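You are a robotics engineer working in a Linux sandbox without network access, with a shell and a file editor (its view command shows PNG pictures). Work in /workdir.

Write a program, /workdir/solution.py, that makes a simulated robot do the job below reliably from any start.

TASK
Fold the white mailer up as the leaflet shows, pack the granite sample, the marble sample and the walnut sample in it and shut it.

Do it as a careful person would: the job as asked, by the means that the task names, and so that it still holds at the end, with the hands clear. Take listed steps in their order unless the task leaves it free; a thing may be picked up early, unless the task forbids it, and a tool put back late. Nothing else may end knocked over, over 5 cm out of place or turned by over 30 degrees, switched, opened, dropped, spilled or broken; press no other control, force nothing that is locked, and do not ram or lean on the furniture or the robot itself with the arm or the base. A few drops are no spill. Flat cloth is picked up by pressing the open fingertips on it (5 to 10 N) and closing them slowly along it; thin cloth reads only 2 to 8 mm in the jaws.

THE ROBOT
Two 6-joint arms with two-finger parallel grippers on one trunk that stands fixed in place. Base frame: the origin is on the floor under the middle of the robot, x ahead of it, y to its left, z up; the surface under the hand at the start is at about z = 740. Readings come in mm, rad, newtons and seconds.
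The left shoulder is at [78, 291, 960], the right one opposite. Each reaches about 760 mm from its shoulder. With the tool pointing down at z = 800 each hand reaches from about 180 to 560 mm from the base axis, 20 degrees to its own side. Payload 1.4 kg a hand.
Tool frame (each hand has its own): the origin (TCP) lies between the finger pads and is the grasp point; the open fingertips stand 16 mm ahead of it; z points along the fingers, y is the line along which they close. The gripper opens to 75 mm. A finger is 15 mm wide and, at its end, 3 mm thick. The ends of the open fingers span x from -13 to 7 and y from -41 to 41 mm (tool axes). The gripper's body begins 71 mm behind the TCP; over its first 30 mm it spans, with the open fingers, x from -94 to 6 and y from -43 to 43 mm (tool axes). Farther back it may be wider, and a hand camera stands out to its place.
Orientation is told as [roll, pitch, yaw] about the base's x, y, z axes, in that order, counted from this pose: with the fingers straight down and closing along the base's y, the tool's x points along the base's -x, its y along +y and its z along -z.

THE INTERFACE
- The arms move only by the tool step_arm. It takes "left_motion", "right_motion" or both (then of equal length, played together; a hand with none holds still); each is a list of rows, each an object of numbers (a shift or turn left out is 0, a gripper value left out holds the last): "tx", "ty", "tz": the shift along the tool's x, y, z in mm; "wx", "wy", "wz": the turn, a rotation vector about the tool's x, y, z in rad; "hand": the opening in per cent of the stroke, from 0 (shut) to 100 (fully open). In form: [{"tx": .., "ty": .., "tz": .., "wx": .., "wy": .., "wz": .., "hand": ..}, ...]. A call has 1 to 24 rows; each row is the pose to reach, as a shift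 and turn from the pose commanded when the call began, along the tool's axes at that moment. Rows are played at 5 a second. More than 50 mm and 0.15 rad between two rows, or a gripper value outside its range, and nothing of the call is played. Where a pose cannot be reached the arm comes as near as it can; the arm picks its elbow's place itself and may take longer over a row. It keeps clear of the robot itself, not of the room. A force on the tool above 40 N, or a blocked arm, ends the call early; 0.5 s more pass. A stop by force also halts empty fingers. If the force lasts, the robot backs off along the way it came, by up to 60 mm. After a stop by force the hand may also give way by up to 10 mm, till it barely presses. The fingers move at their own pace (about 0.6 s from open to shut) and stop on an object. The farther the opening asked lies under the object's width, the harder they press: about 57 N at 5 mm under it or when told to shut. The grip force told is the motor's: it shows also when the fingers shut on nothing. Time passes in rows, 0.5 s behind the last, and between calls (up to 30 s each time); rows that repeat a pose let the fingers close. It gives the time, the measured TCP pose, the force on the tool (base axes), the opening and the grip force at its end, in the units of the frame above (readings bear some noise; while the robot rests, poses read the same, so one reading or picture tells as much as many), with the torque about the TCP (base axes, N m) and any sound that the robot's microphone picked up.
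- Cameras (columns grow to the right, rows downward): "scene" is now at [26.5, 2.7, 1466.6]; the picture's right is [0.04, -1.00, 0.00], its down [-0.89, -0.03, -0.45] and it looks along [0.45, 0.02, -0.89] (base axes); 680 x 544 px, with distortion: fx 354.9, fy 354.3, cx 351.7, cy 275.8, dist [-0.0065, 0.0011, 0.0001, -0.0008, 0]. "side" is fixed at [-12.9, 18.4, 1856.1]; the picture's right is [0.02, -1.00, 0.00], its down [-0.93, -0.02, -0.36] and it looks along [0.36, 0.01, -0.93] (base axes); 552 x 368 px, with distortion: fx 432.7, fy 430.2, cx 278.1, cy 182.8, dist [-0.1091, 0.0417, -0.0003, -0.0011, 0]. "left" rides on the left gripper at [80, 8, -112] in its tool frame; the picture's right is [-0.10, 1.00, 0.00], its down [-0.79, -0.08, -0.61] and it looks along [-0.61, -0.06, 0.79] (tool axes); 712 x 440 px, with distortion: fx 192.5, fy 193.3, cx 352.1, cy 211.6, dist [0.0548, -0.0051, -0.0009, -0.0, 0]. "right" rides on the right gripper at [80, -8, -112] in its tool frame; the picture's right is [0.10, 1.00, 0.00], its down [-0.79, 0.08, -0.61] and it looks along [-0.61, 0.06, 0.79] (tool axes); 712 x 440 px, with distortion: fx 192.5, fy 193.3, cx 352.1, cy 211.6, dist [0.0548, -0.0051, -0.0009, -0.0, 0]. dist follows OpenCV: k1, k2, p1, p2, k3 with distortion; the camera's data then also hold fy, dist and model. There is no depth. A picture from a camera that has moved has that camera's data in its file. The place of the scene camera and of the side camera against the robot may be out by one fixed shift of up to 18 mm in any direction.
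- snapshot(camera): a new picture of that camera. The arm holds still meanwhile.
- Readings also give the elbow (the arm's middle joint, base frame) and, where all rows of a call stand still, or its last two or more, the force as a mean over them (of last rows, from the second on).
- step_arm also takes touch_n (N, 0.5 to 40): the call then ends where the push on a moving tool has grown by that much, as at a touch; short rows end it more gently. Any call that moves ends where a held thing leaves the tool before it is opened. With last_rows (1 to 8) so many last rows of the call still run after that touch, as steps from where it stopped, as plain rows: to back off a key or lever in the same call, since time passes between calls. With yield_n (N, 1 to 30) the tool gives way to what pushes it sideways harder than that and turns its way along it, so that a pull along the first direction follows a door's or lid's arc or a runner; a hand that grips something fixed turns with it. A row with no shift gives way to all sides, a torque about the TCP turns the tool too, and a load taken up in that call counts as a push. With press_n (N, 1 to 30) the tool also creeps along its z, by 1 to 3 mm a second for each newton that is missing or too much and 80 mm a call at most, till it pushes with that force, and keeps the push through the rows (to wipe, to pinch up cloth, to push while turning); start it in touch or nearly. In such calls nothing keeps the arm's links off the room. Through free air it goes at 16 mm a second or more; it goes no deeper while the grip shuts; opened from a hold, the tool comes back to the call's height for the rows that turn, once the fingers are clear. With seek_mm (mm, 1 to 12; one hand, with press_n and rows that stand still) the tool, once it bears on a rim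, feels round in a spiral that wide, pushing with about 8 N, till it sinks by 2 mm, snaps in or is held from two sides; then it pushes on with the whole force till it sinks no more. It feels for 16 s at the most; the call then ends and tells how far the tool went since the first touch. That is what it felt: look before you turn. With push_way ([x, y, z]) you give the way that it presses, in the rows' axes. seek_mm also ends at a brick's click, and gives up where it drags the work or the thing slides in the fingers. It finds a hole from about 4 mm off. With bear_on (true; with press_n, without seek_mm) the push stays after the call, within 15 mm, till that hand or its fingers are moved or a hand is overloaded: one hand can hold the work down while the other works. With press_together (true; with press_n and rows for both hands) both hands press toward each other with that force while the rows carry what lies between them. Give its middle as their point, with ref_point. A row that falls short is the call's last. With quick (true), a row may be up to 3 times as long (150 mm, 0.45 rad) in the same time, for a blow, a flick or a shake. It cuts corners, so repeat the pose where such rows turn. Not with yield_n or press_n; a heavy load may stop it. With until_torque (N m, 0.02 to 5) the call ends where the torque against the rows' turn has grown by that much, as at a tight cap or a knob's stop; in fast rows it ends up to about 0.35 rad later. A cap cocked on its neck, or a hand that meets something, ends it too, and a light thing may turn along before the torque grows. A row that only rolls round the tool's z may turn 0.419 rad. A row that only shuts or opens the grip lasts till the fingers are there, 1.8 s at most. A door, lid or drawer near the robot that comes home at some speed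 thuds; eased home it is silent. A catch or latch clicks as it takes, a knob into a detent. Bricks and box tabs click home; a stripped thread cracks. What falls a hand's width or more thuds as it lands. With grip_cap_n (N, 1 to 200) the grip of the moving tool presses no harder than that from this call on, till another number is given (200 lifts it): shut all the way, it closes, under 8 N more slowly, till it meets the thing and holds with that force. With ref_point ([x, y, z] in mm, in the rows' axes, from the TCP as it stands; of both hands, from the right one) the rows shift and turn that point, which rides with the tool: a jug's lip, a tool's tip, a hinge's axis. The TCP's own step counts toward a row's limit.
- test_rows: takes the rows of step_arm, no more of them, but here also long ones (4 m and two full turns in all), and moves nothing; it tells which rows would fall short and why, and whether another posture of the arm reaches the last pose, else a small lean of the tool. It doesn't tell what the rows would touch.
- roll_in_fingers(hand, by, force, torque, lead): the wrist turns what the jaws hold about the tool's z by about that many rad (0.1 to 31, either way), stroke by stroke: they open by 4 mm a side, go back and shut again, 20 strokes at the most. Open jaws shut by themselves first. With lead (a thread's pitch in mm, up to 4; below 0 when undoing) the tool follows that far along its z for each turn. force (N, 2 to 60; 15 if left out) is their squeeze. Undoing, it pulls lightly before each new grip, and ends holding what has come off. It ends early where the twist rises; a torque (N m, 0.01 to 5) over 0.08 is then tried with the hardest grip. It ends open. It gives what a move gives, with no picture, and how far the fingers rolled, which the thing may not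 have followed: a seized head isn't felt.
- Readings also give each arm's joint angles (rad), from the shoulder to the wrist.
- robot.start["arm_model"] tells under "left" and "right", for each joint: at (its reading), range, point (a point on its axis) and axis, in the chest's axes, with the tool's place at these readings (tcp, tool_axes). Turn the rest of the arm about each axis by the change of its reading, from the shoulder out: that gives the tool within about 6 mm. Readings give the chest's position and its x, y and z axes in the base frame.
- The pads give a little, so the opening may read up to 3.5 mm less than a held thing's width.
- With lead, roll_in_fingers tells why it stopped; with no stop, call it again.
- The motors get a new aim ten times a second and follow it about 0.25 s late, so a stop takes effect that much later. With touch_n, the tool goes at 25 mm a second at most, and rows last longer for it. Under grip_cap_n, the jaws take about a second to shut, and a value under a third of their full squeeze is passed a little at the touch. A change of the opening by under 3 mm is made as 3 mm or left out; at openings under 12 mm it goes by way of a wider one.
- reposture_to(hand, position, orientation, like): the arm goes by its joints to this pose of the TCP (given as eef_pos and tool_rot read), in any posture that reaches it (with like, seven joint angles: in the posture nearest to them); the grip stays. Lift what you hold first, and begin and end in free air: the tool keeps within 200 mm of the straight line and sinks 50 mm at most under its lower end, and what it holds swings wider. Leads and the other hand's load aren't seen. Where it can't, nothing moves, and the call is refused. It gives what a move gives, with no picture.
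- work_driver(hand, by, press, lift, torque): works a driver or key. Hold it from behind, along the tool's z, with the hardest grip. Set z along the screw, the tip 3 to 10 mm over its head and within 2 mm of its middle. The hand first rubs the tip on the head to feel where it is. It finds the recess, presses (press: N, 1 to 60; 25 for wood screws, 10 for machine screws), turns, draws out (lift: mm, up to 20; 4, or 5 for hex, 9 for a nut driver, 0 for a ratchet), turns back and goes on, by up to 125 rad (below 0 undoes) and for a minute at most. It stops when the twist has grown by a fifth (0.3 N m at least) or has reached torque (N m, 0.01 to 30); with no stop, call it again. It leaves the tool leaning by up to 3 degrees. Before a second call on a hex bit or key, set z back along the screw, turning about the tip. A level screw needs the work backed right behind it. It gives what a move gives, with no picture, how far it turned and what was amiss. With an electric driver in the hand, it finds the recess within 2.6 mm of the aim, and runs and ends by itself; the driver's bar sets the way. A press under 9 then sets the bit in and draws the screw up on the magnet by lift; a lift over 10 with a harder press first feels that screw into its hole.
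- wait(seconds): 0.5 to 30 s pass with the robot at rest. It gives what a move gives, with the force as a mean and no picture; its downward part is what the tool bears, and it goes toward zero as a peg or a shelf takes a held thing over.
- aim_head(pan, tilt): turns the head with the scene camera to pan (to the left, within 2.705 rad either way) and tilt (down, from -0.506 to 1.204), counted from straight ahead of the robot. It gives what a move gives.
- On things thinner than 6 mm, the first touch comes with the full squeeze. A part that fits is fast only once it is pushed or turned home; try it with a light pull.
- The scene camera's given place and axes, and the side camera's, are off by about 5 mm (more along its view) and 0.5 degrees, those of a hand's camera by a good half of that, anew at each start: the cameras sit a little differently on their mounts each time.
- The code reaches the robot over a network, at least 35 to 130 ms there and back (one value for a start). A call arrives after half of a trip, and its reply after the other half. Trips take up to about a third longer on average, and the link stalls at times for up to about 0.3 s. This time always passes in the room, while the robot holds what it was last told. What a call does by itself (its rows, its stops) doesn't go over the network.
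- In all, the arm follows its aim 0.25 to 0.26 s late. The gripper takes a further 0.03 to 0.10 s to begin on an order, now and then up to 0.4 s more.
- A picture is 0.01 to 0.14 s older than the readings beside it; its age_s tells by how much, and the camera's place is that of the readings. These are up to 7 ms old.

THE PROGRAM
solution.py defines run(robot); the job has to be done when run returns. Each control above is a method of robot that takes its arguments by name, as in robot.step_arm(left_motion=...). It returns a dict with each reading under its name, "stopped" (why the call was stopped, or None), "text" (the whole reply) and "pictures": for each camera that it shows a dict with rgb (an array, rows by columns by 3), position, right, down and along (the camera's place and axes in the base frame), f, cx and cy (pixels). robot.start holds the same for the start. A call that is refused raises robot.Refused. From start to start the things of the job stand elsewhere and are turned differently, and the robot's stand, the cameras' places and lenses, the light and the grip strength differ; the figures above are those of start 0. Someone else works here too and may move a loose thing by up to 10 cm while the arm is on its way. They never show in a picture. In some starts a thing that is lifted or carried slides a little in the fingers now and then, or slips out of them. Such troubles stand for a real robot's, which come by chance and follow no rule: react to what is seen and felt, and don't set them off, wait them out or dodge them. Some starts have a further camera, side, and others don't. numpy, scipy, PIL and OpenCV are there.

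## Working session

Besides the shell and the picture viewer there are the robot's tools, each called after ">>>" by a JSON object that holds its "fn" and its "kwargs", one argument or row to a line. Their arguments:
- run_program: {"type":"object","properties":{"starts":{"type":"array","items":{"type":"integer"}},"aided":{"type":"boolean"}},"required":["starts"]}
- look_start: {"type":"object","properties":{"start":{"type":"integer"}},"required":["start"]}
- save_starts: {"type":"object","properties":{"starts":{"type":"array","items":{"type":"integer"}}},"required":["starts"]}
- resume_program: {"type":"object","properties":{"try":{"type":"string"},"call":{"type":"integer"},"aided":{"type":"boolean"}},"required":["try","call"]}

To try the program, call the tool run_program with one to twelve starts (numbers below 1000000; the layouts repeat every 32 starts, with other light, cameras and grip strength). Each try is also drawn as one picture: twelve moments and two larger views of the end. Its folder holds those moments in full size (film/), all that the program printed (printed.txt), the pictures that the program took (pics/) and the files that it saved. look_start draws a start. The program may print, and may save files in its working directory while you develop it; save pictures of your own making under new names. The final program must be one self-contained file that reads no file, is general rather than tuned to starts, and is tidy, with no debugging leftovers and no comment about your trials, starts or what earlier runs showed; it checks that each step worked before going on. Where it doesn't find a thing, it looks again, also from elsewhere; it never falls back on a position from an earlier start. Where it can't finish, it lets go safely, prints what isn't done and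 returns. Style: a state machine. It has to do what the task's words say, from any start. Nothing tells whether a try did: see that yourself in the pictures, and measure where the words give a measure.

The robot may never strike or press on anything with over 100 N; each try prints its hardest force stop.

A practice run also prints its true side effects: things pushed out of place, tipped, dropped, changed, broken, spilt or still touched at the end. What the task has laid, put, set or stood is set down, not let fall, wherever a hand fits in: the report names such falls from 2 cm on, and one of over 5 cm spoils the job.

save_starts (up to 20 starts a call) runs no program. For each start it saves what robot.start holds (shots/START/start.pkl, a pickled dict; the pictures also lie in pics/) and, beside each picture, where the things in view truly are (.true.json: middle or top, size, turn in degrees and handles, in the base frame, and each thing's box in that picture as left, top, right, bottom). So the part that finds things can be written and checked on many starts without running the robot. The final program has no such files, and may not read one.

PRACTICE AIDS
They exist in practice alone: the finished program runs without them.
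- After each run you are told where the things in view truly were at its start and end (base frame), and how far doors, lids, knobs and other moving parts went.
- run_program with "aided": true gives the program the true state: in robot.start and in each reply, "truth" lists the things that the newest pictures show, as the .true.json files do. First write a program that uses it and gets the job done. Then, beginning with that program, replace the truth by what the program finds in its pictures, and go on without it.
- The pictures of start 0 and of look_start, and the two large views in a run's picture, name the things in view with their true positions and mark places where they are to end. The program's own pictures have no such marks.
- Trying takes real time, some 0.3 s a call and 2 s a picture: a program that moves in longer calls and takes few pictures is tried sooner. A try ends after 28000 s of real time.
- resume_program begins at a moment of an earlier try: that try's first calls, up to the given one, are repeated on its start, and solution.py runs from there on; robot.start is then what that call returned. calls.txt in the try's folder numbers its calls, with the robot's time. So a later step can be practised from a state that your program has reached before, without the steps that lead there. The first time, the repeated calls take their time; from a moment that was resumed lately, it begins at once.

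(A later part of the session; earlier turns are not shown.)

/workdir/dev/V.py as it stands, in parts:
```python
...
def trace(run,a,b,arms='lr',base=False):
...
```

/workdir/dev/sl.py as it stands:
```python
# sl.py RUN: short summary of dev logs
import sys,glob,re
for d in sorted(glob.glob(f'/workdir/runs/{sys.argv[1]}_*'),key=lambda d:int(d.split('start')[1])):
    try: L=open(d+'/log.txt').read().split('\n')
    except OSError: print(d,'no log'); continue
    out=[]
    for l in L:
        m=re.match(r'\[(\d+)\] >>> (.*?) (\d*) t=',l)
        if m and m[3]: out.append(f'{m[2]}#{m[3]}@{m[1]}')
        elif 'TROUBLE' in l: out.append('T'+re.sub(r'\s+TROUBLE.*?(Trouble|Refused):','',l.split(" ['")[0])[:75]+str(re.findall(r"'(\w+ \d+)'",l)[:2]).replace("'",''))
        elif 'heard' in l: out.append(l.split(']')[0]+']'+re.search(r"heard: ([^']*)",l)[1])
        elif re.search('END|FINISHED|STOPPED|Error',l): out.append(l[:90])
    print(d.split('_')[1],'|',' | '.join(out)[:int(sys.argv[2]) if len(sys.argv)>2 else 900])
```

>>> {"fn": "run_program", "kwargs": {
  "starts": [41,33,47,43,49,35,40,39],
  "aided": true
}}

```text
start 41: the program ran to its end; ended at 1236 s after 665 calls; force stops 0; side effects: none; picture: runs/076_start41/film.png
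truly, at the start (base frame, mm): white mailer middle [471.0, -16.0, 741.0], turned -133.0 degrees; granite sample middle [417.0, 221.0, 749.0], turned 30.0 degrees; white mailer inside top [474.0, -19.0, 743.0], turned -133.0 degrees; marble sample middle [554.0, 263.0, 749.0], turned -104.0 degrees; walnut sample middle [708.0, -349.0, 749.0], turned 85.0 degrees; white mailer right front ear middle [314.0, -51.0, 741.0], turned to -0.0 degrees (shut 90.0, open 0.0); white mailer right wall top middle [353.0, -145.0, 741.0], turned to 0.0 degrees (shut 90.0, open 0.0); white mailer right outer wall middle [376.0, -119.0, 741.0], turned to 0.0 degrees (shut 90.0, open 0.0); white mailer right inner wall middle [330.0, -170.0, 741.0], turned to 0.0 degrees (shut 90.0, open 0.0); white mailer right back ear middle [449.0, -175.0, 741.0], turned to 0.0 degrees (shut 90.0, open 0.0); white mailer front wall middle [403.0, 47.0, 741.0], turned to 0.0 degrees (shut 90.0, open 0.0); white mailer back wall middle [540.0, -79.0, 741.0], turned to -0.0 degrees (shut 90.0, open 0.0); white mailer right lid wing middle [526.0, -230.0, 741.0], turned to 0.0 degrees (shut 90.0, open 0.0); white mailer lid middle [607.0, -141.0, 741.0], turned to -0.0 degrees (shut 90.0, open 0.0); white mailer left front ear middle [493.0, 144.0, 741.0], turned to -0.0 degrees (shut 90.0, open 0.0); white mailer left outer wall middle [566.0, 87.0, 741.0], turned to 0.0 degrees (shut 90.0, open 0.0)
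truly, at the end (base frame, mm): white mailer middle [371.0, -16.0, 741.0], turned -90.0 degrees; granite sample middle [372.0, 36.0, 752.0], turned 89.0 degrees; white mailer inside top [375.0, -16.0, 743.0], turned -90.0 degrees; marble sample middle [374.0, -14.0, 752.0], turned -89.0 degrees; walnut sample middle [371.0, -65.0, 752.0], turned 90.0 degrees; white mailer right wall top middle [371.0, -121.0, 805.0], turned to 90.0 degrees (shut 90.0, open 0.0); white mailer left wall top middle [371.0, 89.0, 805.0], turned to 88.3 degrees (shut 90.0, open 0.0); white mailer right outer wall middle [371.0, -124.0, 773.0], turned to 89.6 degrees (shut 90.0, open 0.0); white mailer left outer wall middle [371.0, 93.0, 773.0], turned to 89.6 degrees (shut 90.0, open 0.0); white mailer left back ear middle [404.0, 89.0, 771.0], turned to 89.7 degrees (shut 90.0, open 0.0); white mailer right inner wall middle [371.0, -117.0, 773.0], turned to 89.4 degrees (shut 90.0, open 0.0); white mailer right lid wing middle [371.0, -111.0, 779.0], turned to 93.9 degrees (shut 90.0, open 0.0); white mailer left inner wall middle [371.0, 86.0, 774.0], turned to 91.1 degrees (shut 90.0, open 0.0); white mailer left lid wing middle [371.0, 80.0, 779.0], turned to 93.0 degrees (shut 90.0, open 0.0); white mailer right front ear middle [336.0, -121.0, 772.0], turned to 89.5 degrees (shut 90.0, open 0.0); white mailer left front ear middle [336.0, 89.0, 772.0], turned to 89.8 degrees (shut 90.0, open 0.0)
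truly, parts that move: white mailer right front ear turns from 90 (shut) to 0 (open) degrees: -0 at the start, -71.4 to 159 on the way, 89.5 at the end; white mailer right wall top turns from 90 (shut) to 0 (open) degrees: 0 at the start, 0 to 98.3 on the way, 90 at the end; white mailer right outer wall turns from 90 (shut) to 0 (open) degrees: 0 at the start, 0 to 89.9 on the way, 89.6 at the end; white mailer right inner wall turns from 90 (shut) to 0 (open) degrees: 0 at the start, 0 to 106.9 on the way, 89.4 at the end; white mailer right back ear turns from 90 (shut) to 0 (open) degrees: 0 at the start, -45.2 to 154.7 on the way, 89.5 at the end; white mailer front wall turns from 90 (shut) to 0 (open) degrees: 0 at the start, 0 to 158.9 on the way, 89.4 at the end; white mailer back wall turns from 90 (shut) to 0 (open) degrees: -0 at the start, -0 to 152.4 on the way, 90.7 at the end; white mailer right lid wing turns from 90 (shut) to 0 (open) degrees: 0 at the start, -28 to 158.7 on the way, 93.9 at the end
clear bench: a move ended early: out of reach
end None {'clear bench': 4, 'bring mailer': 1}

start 33: the program ran to its end; ended at 427 s after 269 calls; force stops 0; side effects: none; picture: runs/076_start33/film.png
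truly, at the start (base frame, mm): white mailer middle [558.0, -57.0, 741.0], turned 111.0 degrees; granite sample middle [399.0, 372.0, 749.0], turned -17.0 degrees; white mailer inside top [554.0, -58.0, 743.0], turned 111.0 degrees; marble sample middle [542.0, 326.0, 749.0], turned 64.0 degrees; walnut sample middle [539.0, -361.0, 749.0], turned -106.0 degrees; white mailer tuck flap middle [303.0, -153.0, 741.0], turned to -0.0 degrees (shut 90.0, open 0.0); white mailer right inner wall middle [484.0, 139.0, 741.0], turned to 0.0 degrees (shut 90.0, open 0.0); white mailer lid middle [385.0, -122.0, 741.0], turned to 0.0 degrees (shut 90.0, open 0.0); white mailer right wall top middle [496.0, 107.0, 741.0], turned to 0.0 degrees (shut 90.0, open 0.0); white mailer right back ear middle [425.0, 34.0, 741.0], turned to 0.0 degrees (shut 90.0, open 0.0); white mailer right lid wing middle [342.0, -10.0, 741.0], turned to 0.0 degrees (shut 90.0, open 0.0); white mailer right outer wall middle [508.0, 74.0, 741.0], turned to 0.0 degrees (shut 90.0, open 0.0); white mailer left lid wing middle [427.0, -235.0, 741.0], turned to 0.0 degrees (shut 90.0, open 0.0); white mailer back wall middle [470.0, -90.0, 741.0], turned to -0.0 degrees (shut 90.0, open 0.0); white mailer right front ear middle [597.0, 99.0, 741.0], turned to -0.0 degrees (shut 90.0, open 0.0); white mailer left back ear middle [519.0, -213.0, 741.0], turned to 0.0 degrees (shut 90.0, open 0.0)
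truly, at the end (base frame, mm): white mailer middle [463.0, -12.0, 742.0], turned -92.0 degrees; granite sample middle [399.0, 372.0, 749.0], turned -17.0 degrees; white mailer inside top [467.0, -12.0, 743.0], turned -92.0 degrees; marble sample middle [542.0, 326.0, 749.0], turned 64.0 degrees; walnut sample middle [539.0, -361.0, 749.0], turned -106.0 degrees; white mailer right inner wall middle [455.0, -221.0, 742.0], turned to 0.2 degrees (shut 90.0, open 0.0); white mailer left inner wall middle [471.0, 197.0, 742.0], turned to 0.0 degrees (shut 90.0, open 0.0); white mailer right wall top middle [456.0, -187.0, 742.0], turned to -0.1 degrees (shut 90.0, open 0.0); white mailer left wall top middle [469.0, 163.0, 742.0], turned to 0.2 degrees (shut 90.0, open 0.0); white mailer right outer wall middle [457.0, -152.0, 742.0], turned to 0.0 degrees (shut 90.0, open 0.0); white mailer left front ear middle [376.0, 124.0, 742.0], turned to 0.0 degrees (shut 90.0, open 0.0); white mailer left outer wall middle [468.0, 128.0, 742.0], turned to 0.0 degrees (shut 90.0, open 0.0); white mailer right front ear middle [366.0, -141.0, 742.0], turned to 0.0 degrees (shut 90.0, open 0.0); white mailer right back ear middle [549.0, -148.0, 742.0], turned to 0.2 degrees (shut 90.0, open 0.0); white mailer left back ear middle [559.0, 117.0, 742.0], turned to 0.0 degrees (shut 90.0, open 0.0); white mailer front wall middle [370.0, -8.0, 742.0], turned to 0.0 degrees (shut 90.0, open 0.0)
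truly, parts that move: white mailer tuck flap turns from 90 (shut) to 0 (open) degrees: -0 at the start, -0 to -0 on the way, 0 at the end; white mailer right inner wall turns from 90 (shut) to 0 (open) degrees: 0 at the start, 0 to 0.2 on the way, 0.2 at the end; white mailer lid turns from 90 (shut) to 0 (open) degrees: 0 at the start, 0 to 0 on the way, 0 at the end; white mailer right wall top turns from 90 (shut) to 0 (open) degrees: 0 at the start, -0.2 to 0 on the way, -0.1 at the end; white mailer right back ear turns from 90 (shut) to 0 (open) degrees: 0 at the start, 0 to 0.2 on the way, 0.2 at the end; white mailer right lid wing turns from 90 (shut) to 0 (open) degrees: 0 at the start, 0 to 0 on the way, 0 at the end; white mailer right outer wall turns from 90 (shut) to 0 (open) degrees: 0 at the start, 0 to 0.2 on the way, 0 at the end; white mailer left lid wing turns from 90 (shut) to 0 (open) degrees: 0 at the start, 0 to 0 on the way, 0 at the end
front wall: a move ended early: out of reach
front wall: a move ended early: out of reach
front wall: a move ended early: out of reach
front wall: a move ended early: out of reach
front wall: a move ended early: out of reach
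end front wall {'bring mailer': 2, 'front wall': 4}

start 47: the program ran to its end; ended at 1348 s after 677 calls; force stops 0; side effects: none; picture: runs/076_start47/film.png
truly, at the start (base frame, mm): white mailer middle [492.0, -156.0, 741.0], turned 136.0 degrees; granite sample middle [399.0, 293.0, 749.0], turned 178.0 degrees; white mailer inside top [489.0, -159.0, 743.0], turned 136.0 degrees; marble sample middle [516.0, 413.0, 749.0], turned -39.0 degrees; walnut sample middle [624.0, -472.0, 749.0], turned -161.0 degrees; white mailer right back ear middle [333.0, -131.0, 741.0], turned to 0.0 degrees (shut 90.0, open 0.0); white mailer back wall middle [428.0, -224.0, 741.0], turned to -0.0 degrees (shut 90.0, open 0.0); white mailer right lid wing middle [277.0, -207.0, 741.0], turned to 0.0 degrees (shut 90.0, open 0.0); white mailer right outer wall middle [391.0, -59.0, 741.0], turned to 0.0 degrees (shut 90.0, open 0.0); white mailer lid middle [364.0, -290.0, 741.0], turned to -0.0 degrees (shut 90.0, open 0.0); white mailer right wall top middle [365.0, -35.0, 741.0], turned to 0.0 degrees (shut 90.0, open 0.0); white mailer right inner wall middle [341.0, -12.0, 741.0], turned to 0.0 degrees (shut 90.0, open 0.0); white mailer tuck flap middle [304.0, -353.0, 741.0], turned to -0.0 degrees (shut 90.0, open 0.0); white mailer right front ear middle [460.0, 2.0, 741.0], turned to -0.0 degrees (shut 90.0, open 0.0); white mailer front wall middle [556.0, -89.0, 741.0], turned to 0.0 degrees (shut 90.0, open 0.0); white mailer left back ear middle [524.0, -314.0, 741.0], turned to 0.0 degrees (shut 90.0, open 0.0)
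truly, at the end (base frame, mm): white mailer middle [385.0, -34.0, 741.0], turned -91.0 degrees; granite sample middle [383.0, 17.0, 752.0], turned 87.0 degrees; white mailer inside top [389.0, -34.0, 743.0], turned -91.0 degrees; marble sample middle [386.0, -33.0, 752.0], turned -93.0 degrees; walnut sample middle [382.0, -88.0, 752.0], turned -92.0 degrees; white mailer right wall top middle [382.0, -139.0, 805.0], turned to 87.6 degrees (shut 90.0, open 0.0); white mailer left wall top middle [387.0, 71.0, 804.0], turned to 93.4 degrees (shut 90.0, open 0.0); white mailer right outer wall middle [382.0, -142.0, 773.0], turned to 89.6 degrees (shut 90.0, open 0.0); white mailer left outer wall middle [387.0, 75.0, 773.0], turned to 89.6 degrees (shut 90.0, open 0.0); white mailer right inner wall middle [382.0, -135.0, 774.0], turned to 91.7 degrees (shut 90.0, open 0.0); white mailer right lid wing middle [383.0, -128.0, 779.0], turned to 95.8 degrees (shut 90.0, open 0.0); white mailer left back ear middle [420.0, 71.0, 771.0], turned to 89.6 degrees (shut 90.0, open 0.0); white mailer left inner wall middle [387.0, 68.0, 773.0], turned to 85.9 degrees (shut 90.0, open 0.0); white mailer right front ear middle [348.0, -138.0, 772.0], turned to 89.5 degrees (shut 90.0, open 0.0); white mailer left lid wing middle [387.0, 61.0, 779.0], turned to 95.8 degrees (shut 90.0, open 0.0); white mailer left front ear middle [352.0, 72.0, 772.0], turned to 89.5 degrees (shut 90.0, open 0.0)
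truly, parts that move: white mailer right back ear turns from 90 (shut) to 0 (open) degrees: 0 at the start, -46.7 to 159.7 on the way, 89.6 at the end; white mailer back wall turns from 90 (shut) to 0 (open) degrees: -0 at the start, -0 to 152.8 on the way, 91.1 at the end; white mailer right lid wing turns from 90 (shut) to 0 (open) degrees: 0 at the start, -38.6 to 163.7 on the way, 95.8 at the end; white mailer right outer wall turns from 90 (shut) to 0 (open) degrees: 0 at the start, 0 to 90.5 on the way, 89.6 at the end; white mailer lid turns from 90 (shut) to 0 (open) degrees: -0 at the start, -20.9 to 91.1 on the way, 91 at the end; white mailer right wall top turns from 90 (shut) to 0 (open) degrees: 0 at the start, 0 to 99.1 on the way, 87.6 at the end; white mailer right inner wall turns from 90 (shut) to 0 (open) degrees: 0 at the start, 0 to 107.5 on the way, 91.7 at the end; white mailer tuck flap turns from 90 (shut) to 0 (open) degrees: -0 at the start, -0.2 to 121.3 on the way, 88.6 at the end
end None {'bring mailer': 1, 'place mailer': 1, 'front wall': 1, 'pack walnut': 1}

start 43: the program ran to its end; ended at 1183 s after 613 calls; force stops 0; side effects: none; picture: runs/076_start43/film.png
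truly, at the start (base frame, mm): white mailer middle [365.0, -86.0, 741.0], turned -127.0 degrees; granite sample middle [447.0, 230.0, 749.0], turned 75.0 degrees; white mailer inside top [368.0, -88.0, 743.0], turned -127.0 degrees; marble sample middle [284.0, 285.0, 749.0], turned 163.0 degrees; walnut sample middle [288.0, -410.0, 749.0], turned -149.0 degrees; white mailer right back ear middle [358.0, -247.0, 741.0], turned to 0.0 degrees (shut 90.0, open 0.0); white mailer right outer wall middle [281.0, -197.0, 741.0], turned to 0.0 degrees (shut 90.0, open 0.0); white mailer right wall top middle [259.0, -225.0, 741.0], turned to 0.0 degrees (shut 90.0, open 0.0); white mailer right inner wall middle [239.0, -252.0, 741.0], turned to 0.0 degrees (shut 90.0, open 0.0); white mailer back wall middle [439.0, -142.0, 741.0], turned to -0.0 degrees (shut 90.0, open 0.0); white mailer right lid wing middle [440.0, -294.0, 741.0], turned to 0.0 degrees (shut 90.0, open 0.0); white mailer right front ear middle [212.0, -136.0, 741.0], turned to -0.0 degrees (shut 90.0, open 0.0); white mailer lid middle [512.0, -197.0, 741.0], turned to -0.0 degrees (shut 90.0, open 0.0); white mailer left front ear middle [372.0, 75.0, 741.0], turned to -0.0 degrees (shut 90.0, open 0.0); white mailer front wall middle [291.0, -29.0, 741.0], turned to 0.0 degrees (shut 90.0, open 0.0); white mailer left outer wall middle [450.0, 26.0, 741.0], turned to 0.0 degrees (shut 90.0, open 0.0)
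truly, at the end (base frame, mm): white mailer middle [386.0, -25.0, 741.0], turned -91.0 degrees; white mailer inside top [390.0, -25.0, 743.0], turned -91.0 degrees; marble sample middle [392.0, -23.0, 752.0], turned 89.0 degrees; walnut sample middle [389.0, -76.0, 752.0], turned -90.0 degrees; white mailer left wall top middle [387.0, 81.0, 805.0], turned to 88.8 degrees (shut 90.0, open 0.0); white mailer right wall top middle [384.0, -130.0, 804.0], turned to 92.8 degrees (shut 90.0, open 0.0); white mailer left outer wall middle [387.0, 84.0, 773.0], turned to 89.6 degrees (shut 90.0, open 0.0); white mailer right outer wall middle [384.0, -133.0, 773.0], turned to 89.6 degrees (shut 90.0, open 0.0); white mailer right back ear middle [418.0, -130.0, 771.0], turned to 89.6 degrees (shut 90.0, open 0.0); white mailer left back ear middle [421.0, 80.0, 771.0], turned to 89.6 degrees (shut 90.0, open 0.0); white mailer left inner wall middle [387.0, 77.0, 774.0], turned to 90.5 degrees (shut 90.0, open 0.0); white mailer right inner wall middle [384.0, -126.0, 773.0], turned to 86.5 degrees (shut 90.0, open 0.0); white mailer left lid wing middle [388.0, 71.0, 779.0], turned to 94.3 degrees (shut 90.0, open 0.0); white mailer right lid wing middle [385.0, -120.0, 779.0], turned to 93.9 degrees (shut 90.0, open 0.0); white mailer left front ear middle [353.0, 81.0, 772.0], turned to 89.6 degrees (shut 90.0, open 0.0); white mailer right front ear middle [350.0, -129.0, 772.0], turned to 89.5 degrees (shut 90.0, open 0.0)
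truly, parts that move: white mailer right back ear turns from 90 (shut) to 0 (open) degrees: 0 at the start, -48 to 158.1 on the way, 89.6 at the end; white mailer right outer wall turns from 90 (shut) to 0 (open) degrees: 0 at the start, 0 to 90.4 on the way, 89.6 at the end; white mailer right wall top turns from 90 (shut) to 0 (open) degrees: 0 at the start, -0.2 to 99.2 on the way, 92.8 at the end; white mailer right inner wall turns from 90 (shut) to 0 (open) degrees: 0 at the start, -0.2 to 108.3 on the way, 86.5 at the end; white mailer back wall turns from 90 (shut) to 0 (open) degrees: -0 at the start, -0 to 153.2 on the way, 91 at the end; white mailer right lid wing turns from 90 (shut) to 0 (open) degrees: 0 at the start, -38.1 to 158.7 on the way, 93.9 at the end; white mailer right front ear turns from 90 (shut) to 0 (open) degrees: -0 at the start, -71.1 to 158.2 on the way, 89.5 at the end; white mailer lid turns from 90 (shut) to 0 (open) degrees: -0 at the start, -23.5 to 91.1 on the way, 91.1 at the end
end None {'clear bench': 1}

start 49: the program ran to its end; ended at 1414 s after 736 calls; force stops 0; side effects: none; picture: runs/076_start49/film.png
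truly, at the start (base frame, mm): white mailer middle [480.0, -118.0, 741.0], turned -108.0 degrees; granite sample middle [357.0, 155.0, 749.0], turned 115.0 degrees; white mailer inside top [483.0, -119.0, 743.0], turned -108.0 degrees; marble sample middle [491.0, 263.0, 749.0], turned -4.0 degrees; walnut sample middle [480.0, -427.0, 749.0], turned -82.0 degrees; white mailer left front ear middle [432.0, 36.0, 741.0], turned to -0.0 degrees (shut 90.0, open 0.0); white mailer right front ear middle [352.0, -216.0, 741.0], turned to -0.0 degrees (shut 90.0, open 0.0); white mailer front wall middle [391.0, -89.0, 741.0], turned to 0.0 degrees (shut 90.0, open 0.0); white mailer right outer wall middle [437.0, -251.0, 741.0], turned to 0.0 degrees (shut 90.0, open 0.0); white mailer left outer wall middle [522.0, 16.0, 741.0], turned to 0.0 degrees (shut 90.0, open 0.0); white mailer right wall top middle [427.0, -284.0, 741.0], turned to 0.0 degrees (shut 90.0, open 0.0); white mailer left wall top middle [533.0, 49.0, 741.0], turned to 0.0 degrees (shut 90.0, open 0.0); white mailer left inner wall middle [543.0, 82.0, 741.0], turned to 0.0 degrees (shut 90.0, open 0.0); white mailer right inner wall middle [416.0, -317.0, 741.0], turned to 0.0 degrees (shut 90.0, open 0.0); white mailer right back ear middle [527.0, -272.0, 741.0], turned to 0.0 degrees (shut 90.0, open 0.0); white mailer back wall middle [568.0, -146.0, 741.0], turned to -0.0 degrees (shut 90.0, open 0.0)
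truly, at the end (base frame, mm): white mailer middle [383.0, -9.0, 741.0], turned -92.0 degrees; granite sample middle [385.0, 43.0, 752.0], turned 88.0 degrees; white mailer inside top [387.0, -9.0, 743.0], turned -92.0 degrees; marble sample middle [385.0, -6.0, 752.0], turned 87.0 degrees; walnut sample middle [383.0, -59.0, 752.0], turned -93.0 degrees; white mailer right wall top middle [380.0, -114.0, 805.0], turned to 90.2 degrees (shut 90.0, open 0.0); white mailer left wall top middle [386.0, 96.0, 804.0], turned to 94.3 degrees (shut 90.0, open 0.0); white mailer right outer wall middle [380.0, -118.0, 773.0], turned to 89.6 degrees (shut 90.0, open 0.0); white mailer right back ear middle [414.0, -115.0, 771.0], turned to 89.6 degrees (shut 90.0, open 0.0); white mailer left outer wall middle [386.0, 99.0, 773.0], turned to 89.6 degrees (shut 90.0, open 0.0); white mailer right inner wall middle [380.0, -110.0, 773.0], turned to 89.2 degrees (shut 90.0, open 0.0); white mailer right lid wing middle [381.0, -103.0, 779.0], turned to 96.6 degrees (shut 90.0, open 0.0); white mailer left back ear middle [419.0, 95.0, 771.0], turned to 89.6 degrees (shut 90.0, open 0.0); white mailer left inner wall middle [386.0, 93.0, 773.0], turned to 86.0 degrees (shut 90.0, open 0.0); white mailer left lid wing middle [386.0, 85.0, 779.0], turned to 97.0 degrees (shut 90.0, open 0.0); white mailer left front ear middle [352.0, 97.0, 772.0], turned to 89.6 degrees (shut 90.0, open 0.0)
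truly, parts that move: white mailer left front ear turns from 90 (shut) to 0 (open) degrees: -0 at the start, -75.1 to 157.3 on the way, 89.6 at the end; white mailer right front ear turns from 90 (shut) to 0 (open) degrees: -0 at the start, -75.1 to 157.4 on the way, 89.5 at the end; white mailer front wall turns from 90 (shut) to 0 (open) degrees: 0 at the start, 0 to 160.1 on the way, 89.2 at the end; white mailer right outer wall turns from 90 (shut) to 0 (open) degrees: 0 at the start, 0 to 90.4 on the way, 89.6 at the end; white mailer left outer wall turns from 90 (shut) to 0 (open) degrees: 0 at the start, -0.1 to 90.4 on the way, 89.6 at the end; white mailer right wall top turns from 90 (shut) to 0 (open) degrees: 0 at the start, 0 to 99.3 on the way, 90.2 at the end; white mailer left wall top turns from 90 (shut) to 0 (open) degrees: 0 at the start, 0 to 155.9 on the way, 94.3 at the end; white mailer left inner wall turns from 90 (shut) to 0 (open) degrees: 0 at the start, 0 to 107.4 on the way, 86 at the end
end None {'clear bench': 3, 'bring mailer': 1, 'square walls': 1, 'left side': 1}

start 35: the program ran to its end; ended at 1252 s after 666 calls; force stops 0; side effects: none; picture: runs/076_start35/film.png
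truly, at the start (base frame, mm): white mailer middle [355.0, -81.0, 741.0], turned -143.0 degrees; granite sample middle [499.0, 224.0, 749.0], turned -163.0 degrees; white mailer inside top [357.0, -84.0, 743.0], turned -143.0 degrees; marble sample middle [360.0, 250.0, 749.0], turned -23.0 degrees; walnut sample middle [249.0, -346.0, 749.0], turned -53.0 degrees; white mailer right outer wall middle [242.0, -165.0, 741.0], turned to 0.0 degrees (shut 90.0, open 0.0); white mailer left front ear middle [406.0, 72.0, 741.0], turned to -0.0 degrees (shut 90.0, open 0.0); white mailer front wall middle [299.0, -7.0, 741.0], turned to 0.0 degrees (shut 90.0, open 0.0); white mailer right back ear middle [303.0, -234.0, 741.0], turned to 0.0 degrees (shut 90.0, open 0.0); white mailer back wall middle [410.0, -156.0, 741.0], turned to -0.0 degrees (shut 90.0, open 0.0); white mailer right wall top middle [214.0, -185.0, 741.0], turned to 0.0 degrees (shut 90.0, open 0.0); white mailer right front ear middle [194.0, -86.0, 741.0], turned to -0.0 degrees (shut 90.0, open 0.0); white mailer right inner wall middle [187.0, -206.0, 741.0], turned to 0.0 degrees (shut 90.0, open 0.0); white mailer left outer wall middle [467.0, 3.0, 741.0], turned to 0.0 degrees (shut 90.0, open 0.0); white mailer right lid wing middle [369.0, -302.0, 741.0], turned to 0.0 degrees (shut 90.0, open 0.0); white mailer lid middle [465.0, -229.0, 741.0], turned to -0.0 degrees (shut 90.0, open 0.0)
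truly, at the end (base frame, mm): white mailer middle [381.0, -31.0, 741.0], turned -91.0 degrees; granite sample middle [382.0, 19.0, 752.0], turned -92.0 degrees; white mailer inside top [385.0, -31.0, 743.0], turned -91.0 degrees; marble sample middle [387.0, -31.0, 752.0], turned -91.0 degrees; walnut sample middle [387.0, -83.0, 752.0], turned -92.0 degrees; white mailer right wall top middle [379.0, -136.0, 805.0], turned to 87.5 degrees (shut 90.0, open 0.0); white mailer left wall top middle [383.0, 74.0, 804.0], turned to 92.9 degrees (shut 90.0, open 0.0); white mailer right outer wall middle [379.0, -140.0, 773.0], turned to 89.6 degrees (shut 90.0, open 0.0); white mailer left outer wall middle [383.0, 77.0, 773.0], turned to 89.6 degrees (shut 90.0, open 0.0); white mailer right inner wall middle [379.0, -133.0, 774.0], turned to 91.9 degrees (shut 90.0, open 0.0); white mailer left back ear middle [416.0, 73.0, 771.0], turned to 89.6 degrees (shut 90.0, open 0.0); white mailer left inner wall middle [383.0, 70.0, 773.0], turned to 86.4 degrees (shut 90.0, open 0.0); white mailer right lid wing middle [380.0, -127.0, 779.0], turned to 93.8 degrees (shut 90.0, open 0.0); white mailer left lid wing middle [383.0, 64.0, 779.0], turned to 94.2 degrees (shut 90.0, open 0.0); white mailer left front ear middle [349.0, 75.0, 772.0], turned to 89.5 degrees (shut 90.0, open 0.0); white mailer right front ear middle [345.0, -136.0, 772.0], turned to 89.5 degrees (shut 90.0, open 0.0)
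truly, parts that move: white mailer right outer wall turns from 90 (shut) to 0 (open) degrees: 0 at the start, 0 to 90.4 on the way, 89.6 at the end; white mailer left front ear turns from 90 (shut) to 0 (open) degrees: -0 at the start, -75.8 to 156.8 on the way, 89.5 at the end; white mailer front wall turns from 90 (shut) to 0 (open) degrees: 0 at the start, 0 to 160.3 on the way, 89.7 at the end; white mailer right back ear turns from 90 (shut) to 0 (open) degrees: 0 at the start, -43.7 to 156.8 on the way, 89.5 at the end; white mailer back wall turns from 90 (shut) to 0 (open) degrees: -0 at the start, -0 to 152 on the way, 90.7 at the end; white mailer right wall top turns from 90 (shut) to 0 (open) degrees: 0 at the start, 0 to 99.1 on the way, 87.5 at the end; white mailer right front ear turns from 90 (shut) to 0 (open) degrees: -0 at the start, -75.8 to 158.4 on the way, 89.5 at the end; white mailer right inner wall turns from 90 (shut) to 0 (open) degrees: 0 at the start, 0 to 108.9 on the way, 91.9 at the end
front wall: the front wall slipped off the finger
end None {'clear bench': 2, 'bring mailer': 1, 'front wall': 1}

start 40: the program ran to its end; ended at 360 s after 265 calls; force stops 0; side effects: none; picture: runs/076_start40/film.png
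truly, at the start (base frame, mm): white mailer middle [452.0, -105.0, 741.0], turned -110.0 degrees; granite sample middle [453.0, 349.0, 749.0], turned -163.0 degrees; white mailer inside top [456.0, -106.0, 743.0], turned -110.0 degrees; marble sample middle [572.0, 286.0, 749.0], turned -86.0 degrees; walnut sample middle [573.0, -395.0, 749.0], turned -64.0 degrees; white mailer right front ear middle [320.0, -197.0, 741.0], turned to -0.0 degrees (shut 90.0, open 0.0); white mailer right outer wall middle [404.0, -236.0, 741.0], turned to 0.0 degrees (shut 90.0, open 0.0); white mailer front wall middle [365.0, -73.0, 741.0], turned to 0.0 degrees (shut 90.0, open 0.0); white mailer right wall top middle [391.0, -269.0, 741.0], turned to 0.0 degrees (shut 90.0, open 0.0); white mailer right inner wall middle [380.0, -301.0, 741.0], turned to 0.0 degrees (shut 90.0, open 0.0); white mailer left front ear middle [411.0, 51.0, 741.0], turned to -0.0 degrees (shut 90.0, open 0.0); white mailer right back ear middle [492.0, -261.0, 741.0], turned to 0.0 degrees (shut 90.0, open 0.0); white mailer back wall middle [539.0, -137.0, 741.0], turned to -0.0 degrees (shut 90.0, open 0.0); white mailer left outer wall middle [500.0, 27.0, 741.0], turned to 0.0 degrees (shut 90.0, open 0.0); white mailer left wall top middle [512.0, 59.0, 741.0], turned to 0.0 degrees (shut 90.0, open 0.0); white mailer left inner wall middle [524.0, 92.0, 741.0], turned to 0.0 degrees (shut 90.0, open 0.0)
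truly, at the end (base frame, mm): white mailer middle [459.0, -9.0, 742.0], turned -90.0 degrees; granite sample middle [453.0, 349.0, 749.0], turned -163.0 degrees; white mailer inside top [463.0, -9.0, 743.0], turned -90.0 degrees; marble sample middle [479.0, 452.0, 749.0], turned -66.0 degrees; walnut sample middle [573.0, -395.0, 749.0], turned -64.0 degrees; white mailer right inner wall middle [459.0, -219.0, 742.0], turned to 0.0 degrees (shut 90.0, open 0.0); white mailer left inner wall middle [460.0, 200.0, 742.0], turned to 0.0 degrees (shut 90.0, open 0.0); white mailer right wall top middle [459.0, -184.0, 742.0], turned to 0.0 degrees (shut 90.0, open 0.0); white mailer left wall top middle [460.0, 165.0, 742.0], turned to 0.0 degrees (shut 90.0, open 0.0); white mailer right outer wall middle [459.0, -149.0, 742.0], turned to 0.1 degrees (shut 90.0, open 0.0); white mailer right front ear middle [368.0, -142.0, 742.0], turned to 0.0 degrees (shut 90.0, open 0.0); white mailer left front ear middle [368.0, 123.0, 742.0], turned to 0.1 degrees (shut 90.0, open 0.0); white mailer left outer wall middle [459.0, 131.0, 742.0], turned to 0.0 degrees (shut 90.0, open 0.0); white mailer right back ear middle [551.0, -142.0, 742.0], turned to 0.0 degrees (shut 90.0, open 0.0); white mailer left back ear middle [551.0, 123.0, 742.0], turned to 0.0 degrees (shut 90.0, open 0.0); white mailer front wall middle [367.0, -9.0, 742.0], turned to 0.0 degrees (shut 90.0, open 0.0)
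truly, parts that move: white mailer right front ear turns from 90 (shut) to 0 (open) degrees: -0 at the start, -0 to -0 on the way, 0 at the end; white mailer right outer wall turns from 90 (shut) to 0 (open) degrees: 0 at the start, 0 to 0.1 on the way, 0.1 at the end; white mailer front wall turns from 90 (shut) to 0 (open) degrees: 0 at the start, 0 to 0 on the way, 0 at the end; white mailer right wall top turns from 90 (shut) to 0 (open) degrees: 0 at the start, 0 to 0 on the way, 0 at the end; white mailer right inner wall turns from 90 (shut) to 0 (open) degrees: 0 at the start, 0 to 0 on the way, 0 at the end; white mailer left front ear turns from 90 (shut) to 0 (open) degrees: -0 at the start, -0 to 0.1 on the way, 0.1 at the end; white mailer right back ear turns from 90 (shut) to 0 (open) degrees: 0 at the start, 0 to 0 on the way, 0 at the end; white mailer back wall turns from 90 (shut) to 0 (open) degrees: -0 at the start, -0 to -0 on the way, 0 at the end
clear bench: the marble sample is not where it was
front wall: a move ended early: out of reach
front wall: a move ended early: out of reach
front wall: a move ended early: out of reach
front wall: a move ended early: out of reach
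front wall: a move ended early: out of reach
end front wall {'find samples': 1, 'clear bench': 1, 'front wall': 4}

start 39: the program ran to its end; ended at 1158 s after 627 calls; force stops 0; side effects: none; picture: runs/076_start39/film.png
truly, at the start (base frame, mm): white mailer middle [419.0, -106.0, 741.0], turned -94.0 degrees; granite sample middle [469.0, 372.0, 749.0], turned 48.0 degrees; white mailer inside top [423.0, -106.0, 743.0], turned -94.0 degrees; marble sample middle [417.0, 262.0, 749.0], turned -72.0 degrees; walnut sample middle [344.0, -436.0, 749.0], turned 119.0 degrees; white mailer left front ear middle [336.0, 32.0, 741.0], turned to -0.0 degrees (shut 90.0, open 0.0); white mailer left inner wall middle [432.0, 103.0, 741.0], turned to 0.0 degrees (shut 90.0, open 0.0); white mailer left wall top middle [430.0, 69.0, 741.0], turned to 0.0 degrees (shut 90.0, open 0.0); white mailer left outer wall middle [428.0, 34.0, 741.0], turned to 0.0 degrees (shut 90.0, open 0.0); white mailer right front ear middle [319.0, -232.0, 741.0], turned to -0.0 degrees (shut 90.0, open 0.0); white mailer front wall middle [326.0, -100.0, 741.0], turned to 0.0 degrees (shut 90.0, open 0.0); white mailer left back ear middle [519.0, 20.0, 741.0], turned to 0.0 degrees (shut 90.0, open 0.0); white mailer right outer wall middle [410.0, -246.0, 741.0], turned to 0.0 degrees (shut 90.0, open 0.0); white mailer right wall top middle [407.0, -280.0, 741.0], turned to 0.0 degrees (shut 90.0, open 0.0); white mailer right inner wall middle [405.0, -315.0, 741.0], turned to 0.0 degrees (shut 90.0, open 0.0); white mailer right back ear middle [502.0, -244.0, 741.0], turned to 0.0 degrees (shut 90.0, open 0.0)
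truly, at the end (base frame, mm): white mailer middle [373.0, -15.0, 741.0], turned -90.0 degrees; granite sample middle [373.0, 34.0, 752.0], turned 88.0 degrees; white mailer inside top [377.0, -15.0, 743.0], turned -90.0 degrees; marble sample middle [377.0, -15.0, 752.0], turned -91.0 degrees; walnut sample middle [377.0, -67.0, 752.0], turned 89.0 degrees; white mailer right wall top middle [373.0, -121.0, 805.0], turned to 88.5 degrees (shut 90.0, open 0.0); white mailer left wall top middle [374.0, 90.0, 804.0], turned to 94.9 degrees (shut 90.0, open 0.0); white mailer right outer wall middle [373.0, -124.0, 773.0], turned to 89.6 degrees (shut 90.0, open 0.0); white mailer right back ear middle [406.0, -121.0, 771.0], turned to 89.6 degrees (shut 90.0, open 0.0); white mailer left outer wall middle [374.0, 93.0, 773.0], turned to 89.6 degrees (shut 90.0, open 0.0); white mailer right inner wall middle [373.0, -117.0, 774.0], turned to 90.9 degrees (shut 90.0, open 0.0); white mailer left back ear middle [407.0, 90.0, 771.0], turned to 89.6 degrees (shut 90.0, open 0.0); white mailer right lid wing middle [373.0, -110.0, 779.0], turned to 95.5 degrees (shut 90.0, open 0.0); white mailer left inner wall middle [374.0, 87.0, 773.0], turned to 85.5 degrees (shut 90.0, open 0.0); white mailer right front ear middle [338.0, -120.0, 772.0], turned to 89.5 degrees (shut 90.0, open 0.0); white mailer left lid wing middle [374.0, 78.0, 779.0], turned to 98.1 degrees (shut 90.0, open 0.0)
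truly, parts that move: white mailer left front ear turns from 90 (shut) to 0 (open) degrees: -0 at the start, -73.9 to 157.4 on the way, 89.5 at the end; white mailer left inner wall turns from 90 (shut) to 0 (open) degrees: 0 at the start, 0 to 109.6 on the way, 85.5 at the end; white mailer left wall top turns from 90 (shut) to 0 (open) degrees: 0 at the start, 0 to 99 on the way, 94.9 at the end; white mailer left outer wall turns from 90 (shut) to 0 (open) degrees: 0 at the start, -0.1 to 90.4 on the way, 89.6 at the end; white mailer right front ear turns from 90 (shut) to 0 (open) degrees: -0 at the start, -73.9 to 157.6 on the way, 89.5 at the end; white mailer front wall turns from 90 (shut) to 0 (open) degrees: 0 at the start, 0 to 159.7 on the way, 89.3 at the end; white mailer left back ear turns from 90 (shut) to 0 (open) degrees: 0 at the start, -53.6 to 162.8 on the way, 89.6 at the end; white mailer right outer wall turns from 90 (shut) to 0 (open) degrees: 0 at the start, 0 to 90.4 on the way, 89.6 at the end
pack marble: a move ended early: stopped in row 5 (left hand): the held thing left the tool; the commanded pose is now the measured one
end None {'find samples': 1, 'pack marble': 1}
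```

```bash
cd /workdir/dev
python3 sl.py 076 700; grep -h "   !" ../runs/076_start40/log.txt ../runs/076_start33/log.txt ../runs/076_start41/log.txt | grep -i short | cut -c1-300 | sed -n '1p;6p;$p'
```

```text
start33 | bring mailer#1@59 | bring mailer#2@77 | T[154] a move ended early: out of reach[scoop 1097, engage 1082] | front wall#1@171 | T[178] a move ended early: out of reach[scoop 1097, engage 1082] | front wall#2@195 | T[203] a move ended early: out of reach[scoop 1097, engage 1082] | front wall#3@220 | T[228] a move ended early: out of reach[scoop 1097, engage 1082] | front wall#4@245 | T[252] a move ended early: out of reach[scoop 1097, engage 1082] | [269] STOPPED at front wall t=426 real=432
start35 | clear bench#1@60 | clear bench#2@79 | bring mailer#1@117 | T[190] the front wall slipped off the finger [][] | front wall#1@207 | [428]click, click | [492]click, click | [666] FINISHED t=1252 real=1418
start39 | [344]click, click | [410]click, click | T[458] a move ended early: stopped in row 5 (left hand): the held thing left[pack_sample 1885, swing 314] | find samples#1@474 | pack marble#1@482 | [627] FINISHED t=1158 real=1330
start40 | T[51] the marble sample is not where it was[draw_sample 1840, approach 1821] | find samples#1@67 | clear bench#1@75 | T[148] a move ended early: out of reach[scoop 1097, engage 1082] | front wall#1@165 | T[173] a move ended early: out of reach[scoop 1097, engage 1082] | front wall#2@190 | T[198] a move ended early: out of reach[scoop 1097, engage 1082] | front wall#3@215 | T[223] a move ended early: out of reach[scoop 1097, engage 1082] | front wall#4@240 | T[248] a move ended early: out of reach[scoop 1097, engage 1082] | [265] STOPPED at front wall t=360 real=365
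start41 | clear bench#1@58 | clear bench#2@75 | T[82] a move ended early: out of reach[draw_sample 1841, slide 1583] | clear bench#3@98 | clear bench#4@210 | bring mailer#1@226 | [422]click, click | [486]click, click | [665] FINISHED t=1236 real=1371
start43 | clear bench#1@60 | [374]click, click | [440]click, click | [613] FINISHED t=1183 real=1318
start47 | bring mailer#1@76 | place mailer#1@236 | front wall#1@246 | [409]click, click | [478]click, click | pack walnut#1@560 | [677] FINISHED t=1348 real=1532
start49 | clear bench#1@58 | clear bench#2@168 | clear bench#3@185 | bring mailer#1@202 | square walls#1@434 | left side#1@457 | [482]click, click | [545]click, click | [736] FINISHED t=1413 real=1569
[148]    ! step_arm ['right hand out of reach, approached as far as the arm can: row 13 (row 13: the arm would meet the other arm; short by 7.0 mm and 0.017 rad)']
[178]    ! step_arm ['right hand out of reach, approached as far as the arm can: row 1 (row 1: the arm would meet the other arm; short by 11.0 mm and 0.0 rad)']
[82]    ! step_arm ['right hand out of reach, approached as far as the arm can: row 4 (row 4: the arm is stretched; short by 2.0 mm and 0.017 rad)']
```

```bash
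cd /workdir/dev; sed -n '/>>> front wall  /,/>>> lift/p' ../runs/076_start35/log.txt | cut -c1-170; sed -n '/>>> front wall  /,/>>> lift/p' ../runs/076_start47/log.txt | cut -c1-170;  sed -n '/>>> front wall  /,/>>> lift/p' ../runs/076_start49/log.txt | cut -c1-200; sed -n '/>>> square walls  /,/>>> flatten/p' ../runs/076_start49/log.txt | cut -c1-220; python3 -c "
exec(open('V.py').read())
trace('076_start35',172,191)
print()
trace('076_start40',140,149)"
```

```text
[170] >>> front wall  t=233 real=258
[190]    TROUBLE <run_path>.Trouble: the front wall slipped off the finger []
[207]    = [385.  -31.3 -90.9]/[386. -31. -91.] 
[207] >>> front wall 1 t=288 real=314
[243]    = [386.  -30.6 -90.5]/[386. -31. -90.] front=93/95 lfe=-41/-42 rfe=-40/-42 
[243] >>> lift lid  t=363 real=400
[151] >>> front wall  t=234 real=267
[189]    = [402.9 -35.2 269.5]/[410. -35. -91.] front=94/95 lfe=-41/-42 rfe=-40/-42 
[189] >>> lift lid  t=311 real=352
[128] >>> front wall  t=180 real=190
[168]    = [413.  -60.5 -90.1]/[411. -57. -90.] front=94/95 lfe=-40/-42 rfe=-41/-42 
[168] >>> clear bench 2 t=258 real=287
[170]    locate marble [486. 300.  96.] 0.76 [484. 299. 749.  91.]
[172]    locate marble [486. 300.  92.] 0.75 [484. 299. 749.  91.]
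[181]    locate marble [488. 348. 100.] 0.74 [486. 348. 749.  97.]
[185]    = [413.2 -60.3 -90.2]/[411. -57. -90.] front=93/95 lfe=-40/-42 rfe=-40/-42  gra=[356. 300.  48.]/[350. 300. 749.  51.] mar=[488. 348. 100.]/[486. 348. 749.  97.] wal=[ 484. -435.   12.]/[ 480
[185] >>> clear bench 3 t=285 real=306
[187]    locate granite [352. 298.  56.] 0.78 [350. 300. 749.  51.]
[189]    locate granite [354. 298.  48.] 0.82 [350. 300. 749.  51.]
[198]    locate granite [356. 350.  56.] 0.80 [354. 351. 749.  60.]
[202]    = [413.1 -60.6 -90.2]/[411. -57. -90.] front=93/95 lfe=-40/-42 rfe=-40/-42  gra=[356. 350.  56.]/[354. 351. 749.  60.] mar=[488. 348. 100.]/[486. 348. 749.  97.] wal=[ 484. -435.   12.]/[ 480
[202] >>> bring mailer 1 t=304 real=321
[214]    = [383.5  -9.4 -90. ]/[382.  -6. -90.] front=89/89 lfe=-40/-42 rfe=-41/-42 
[214] >>> lift lid  t=326 real=343
[351] >>> square walls  t=657 real=712
[374]    = [384.7 -10.6 -90.1]/[383.  -7. -90.] front=93/82 back=92/81 lfe=97/93 lbe=99/95 rfe=97/93 rbe=97/92 rw=28/28 
[374] >>> left side  t=713 real=764
[434]    = [383.1  -9.9 -90.3]/[382.  -7. -90.] front=90/92 back=88/92 lbe=93/95 lo=7/7 li=39/41 rfe=97/92 rbe=96/92 rw=28/28 
[434] >>> square walls 1 t=824 real=909
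[457]    = [383.   -9.8 -90.2]/[382.  -7. -90.] front=93/89 back=92/89 lbe=98/95 lo=7/7 li=40/41 rfe=97/92 rbe=97/92 rw=28/28 
[457] >>> left side 1 t=885 real=962
[477]    ! step_arm ['stopped in row 5 (left hand): the held thing left the tool; the commanded pose is now the measured one']
[482]    ! step_arm ['heard: click, click']
[496]    track 3 share 0.91 moved 5.5 [386.2 -12.3 -91.2]
[496]    = [386.2 -12.3 -91.2]/[384.  -9. -91.] front=88/91 back=88/92 lbe=90/95 lt=90/95 li=90/86 rfe=98/92 rbe=97/92 rw=28/28 
[496] >>> flatten wing  t=957 real=1047
173 l aim[10.  18.  10.2] at[10.2 19.2 11.4] F[1 1 1] g0 r aim[235.8 -49.3 130. ] at[236.1 -48.4 129.7] F[ 0  2 -1] g0
174 l aim[10.  18.  10.2] at[10.3 17.6  9. ] F[ 4 -6  3] g0 r aim[235.8 -49.3 130. ] at[236.1 -48.4 129.7] F[1 2 0] g0
175 l aim[10.  18.   2.2] at[14.1 15.9 -0.3] F[ 2  2 27] g0 r aim[235.8 -49.3 130. ] at[236.1 -48.4 129.7] F[0 2 0] g0
178 l aim[10.  18.   2.2] at[14.  15.8 -0.3] F[ 2  1 26] g0 r aim[  32.6 -117.    62.6] at[  32.9 -117.1   62. ] F[-5  2 -1] g28
179 l aim[10.  18.   2.2] at[13.9 15.8 -0.3] F[ 2  1 27] g0 r aim[  32.6 -117.    10.6] at[  32.9 -117.6   11.4] F[0 0 2] g28
180 l aim[10.  18.   2.2] at[13.9 15.8 -0.3] F[ 2  0 27] g0 r aim[  32.6 -117.    10.6] at[  33.5 -117.2   10.4] F[ 2 -1  2] g28
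181 l aim[10.  18.   2.2] at[13.9 15.8 -0.3] F[ 2  0 26] g0 r aim[  32.6 -117.    10.6] at[  31.5 -116.5   10.9] F[ 2 -1  0] g28
182 l aim[10.  18.   2.2] at[13.9 15.8 -0.3] F[ 3  1 27] g0 r aim[  32.6 -117.    10.6] at[  32.9 -117.4   10.1] F[-2  1  0] g28
183 l aim[10.  18.   2.2] at[13.9 15.9 -0.3] F[ 2  1 27] g0 r aim[  32.6 -117.     2.6] at[  32.6 -118.6    1.7] F[-1  1 10] g28
184 l aim[10.  18.   2.2] at[13.9 13.4 -0.7] F[ 3  5 26] g0 r aim[  32.6 -107.     1.7] at[  34.3 -114.4    1.3] F[  1 -10  18] g29
185 l aim[10.  18.   2.2] at[13.9 13.3 -0.7] F[ 3  5 27] g0 r aim[  32.6 -107.     1.7] at[  33.5 -107.4    3.3] F[-3 -6  3] g29
186 l aim[10.  18.   2.2] at[14.3 11.2 -2.6] F[ 4  6 26] g0 r aim[  32.6 -107.     1.7] at[  33.5 -106.6    1.8] F[ -2 -10  20] g29
187 l aim[10.  18.   2.2] at[14.3 11.2 -2.6] F[ 4  6 26] g0 r aim[  32.6 -107.     1.7] at[  33.9 -105.4    3.3] F[  5 -14   5] g29
188 l aim[10.  18.   2.2] at[14.7 10.8 -3.1] F[ 5  7 25] g0 r aim[  32.6 -101.9   25.8] at[ 23.7 -68.7  32.2] F[-1  0 -2] g28
189 l aim[10.  18.   2.2] at[14.7 10.8 -3.1] F[ 3  7 25] g0 r aim[  32.6 -101.9   25.8] at[ 21.1 -60.4  35.4] F[-4  0 -2] g28
190 l aim[10.  18.   2.2] at[13.4 15.7 -0.6] F[ 4  0 27] g0 r aim[  32.6 -124.3   68.9] at[  32.4 -123.3   66.7] F[ 2  0 -1] g28
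191 l aim[10.  18.   2.2] at[11.1 17.7  2.8] F[ 5 -1 16] g0 r aim[  32.6 -124.3   68.9] at[  32.5 -122.9   67.5] F[-1  1 -1] g28

142 l aim[10.4 18.3 80. ] at[11.9 18.1 81.2] F[1 0 1] g0 r aim[233.9 -51.7 130. ] at[235.  -51.3 130. ] F[ 1 -1  0] g0
144 l aim[10.  18.  10.2] at[10.  16.9 11.2] F[ 3 -6  3] g0 r aim[234.5 -51.5 130. ] at[235.6 -51.1 130. ] F[ 0 -2  1] g0
145 l aim[10.  18.   2.2] at[12.4 15.6 -2. ] F[ 2 -1 24] g0 r aim[234.5 -51.5 130. ] at[235.6 -51.1 130. ] F[ 0 -1  0] g0
148 l aim[10.  18.   2.2] at[12.4 15.4 -2. ] F[ 1  0 23] g0 r aim[  38.2 -113.    64.6] at[  38.2 -113.    64.6] F[ 3 -2  1] g28
149 l aim[10.  18.   2.2] at[11.  16.7  1.2] F[ 0  4 11] g0 r aim[  38.2 -113.    64.6] at[  38.1 -113.1   64.8] F[1 0 0] g28
```

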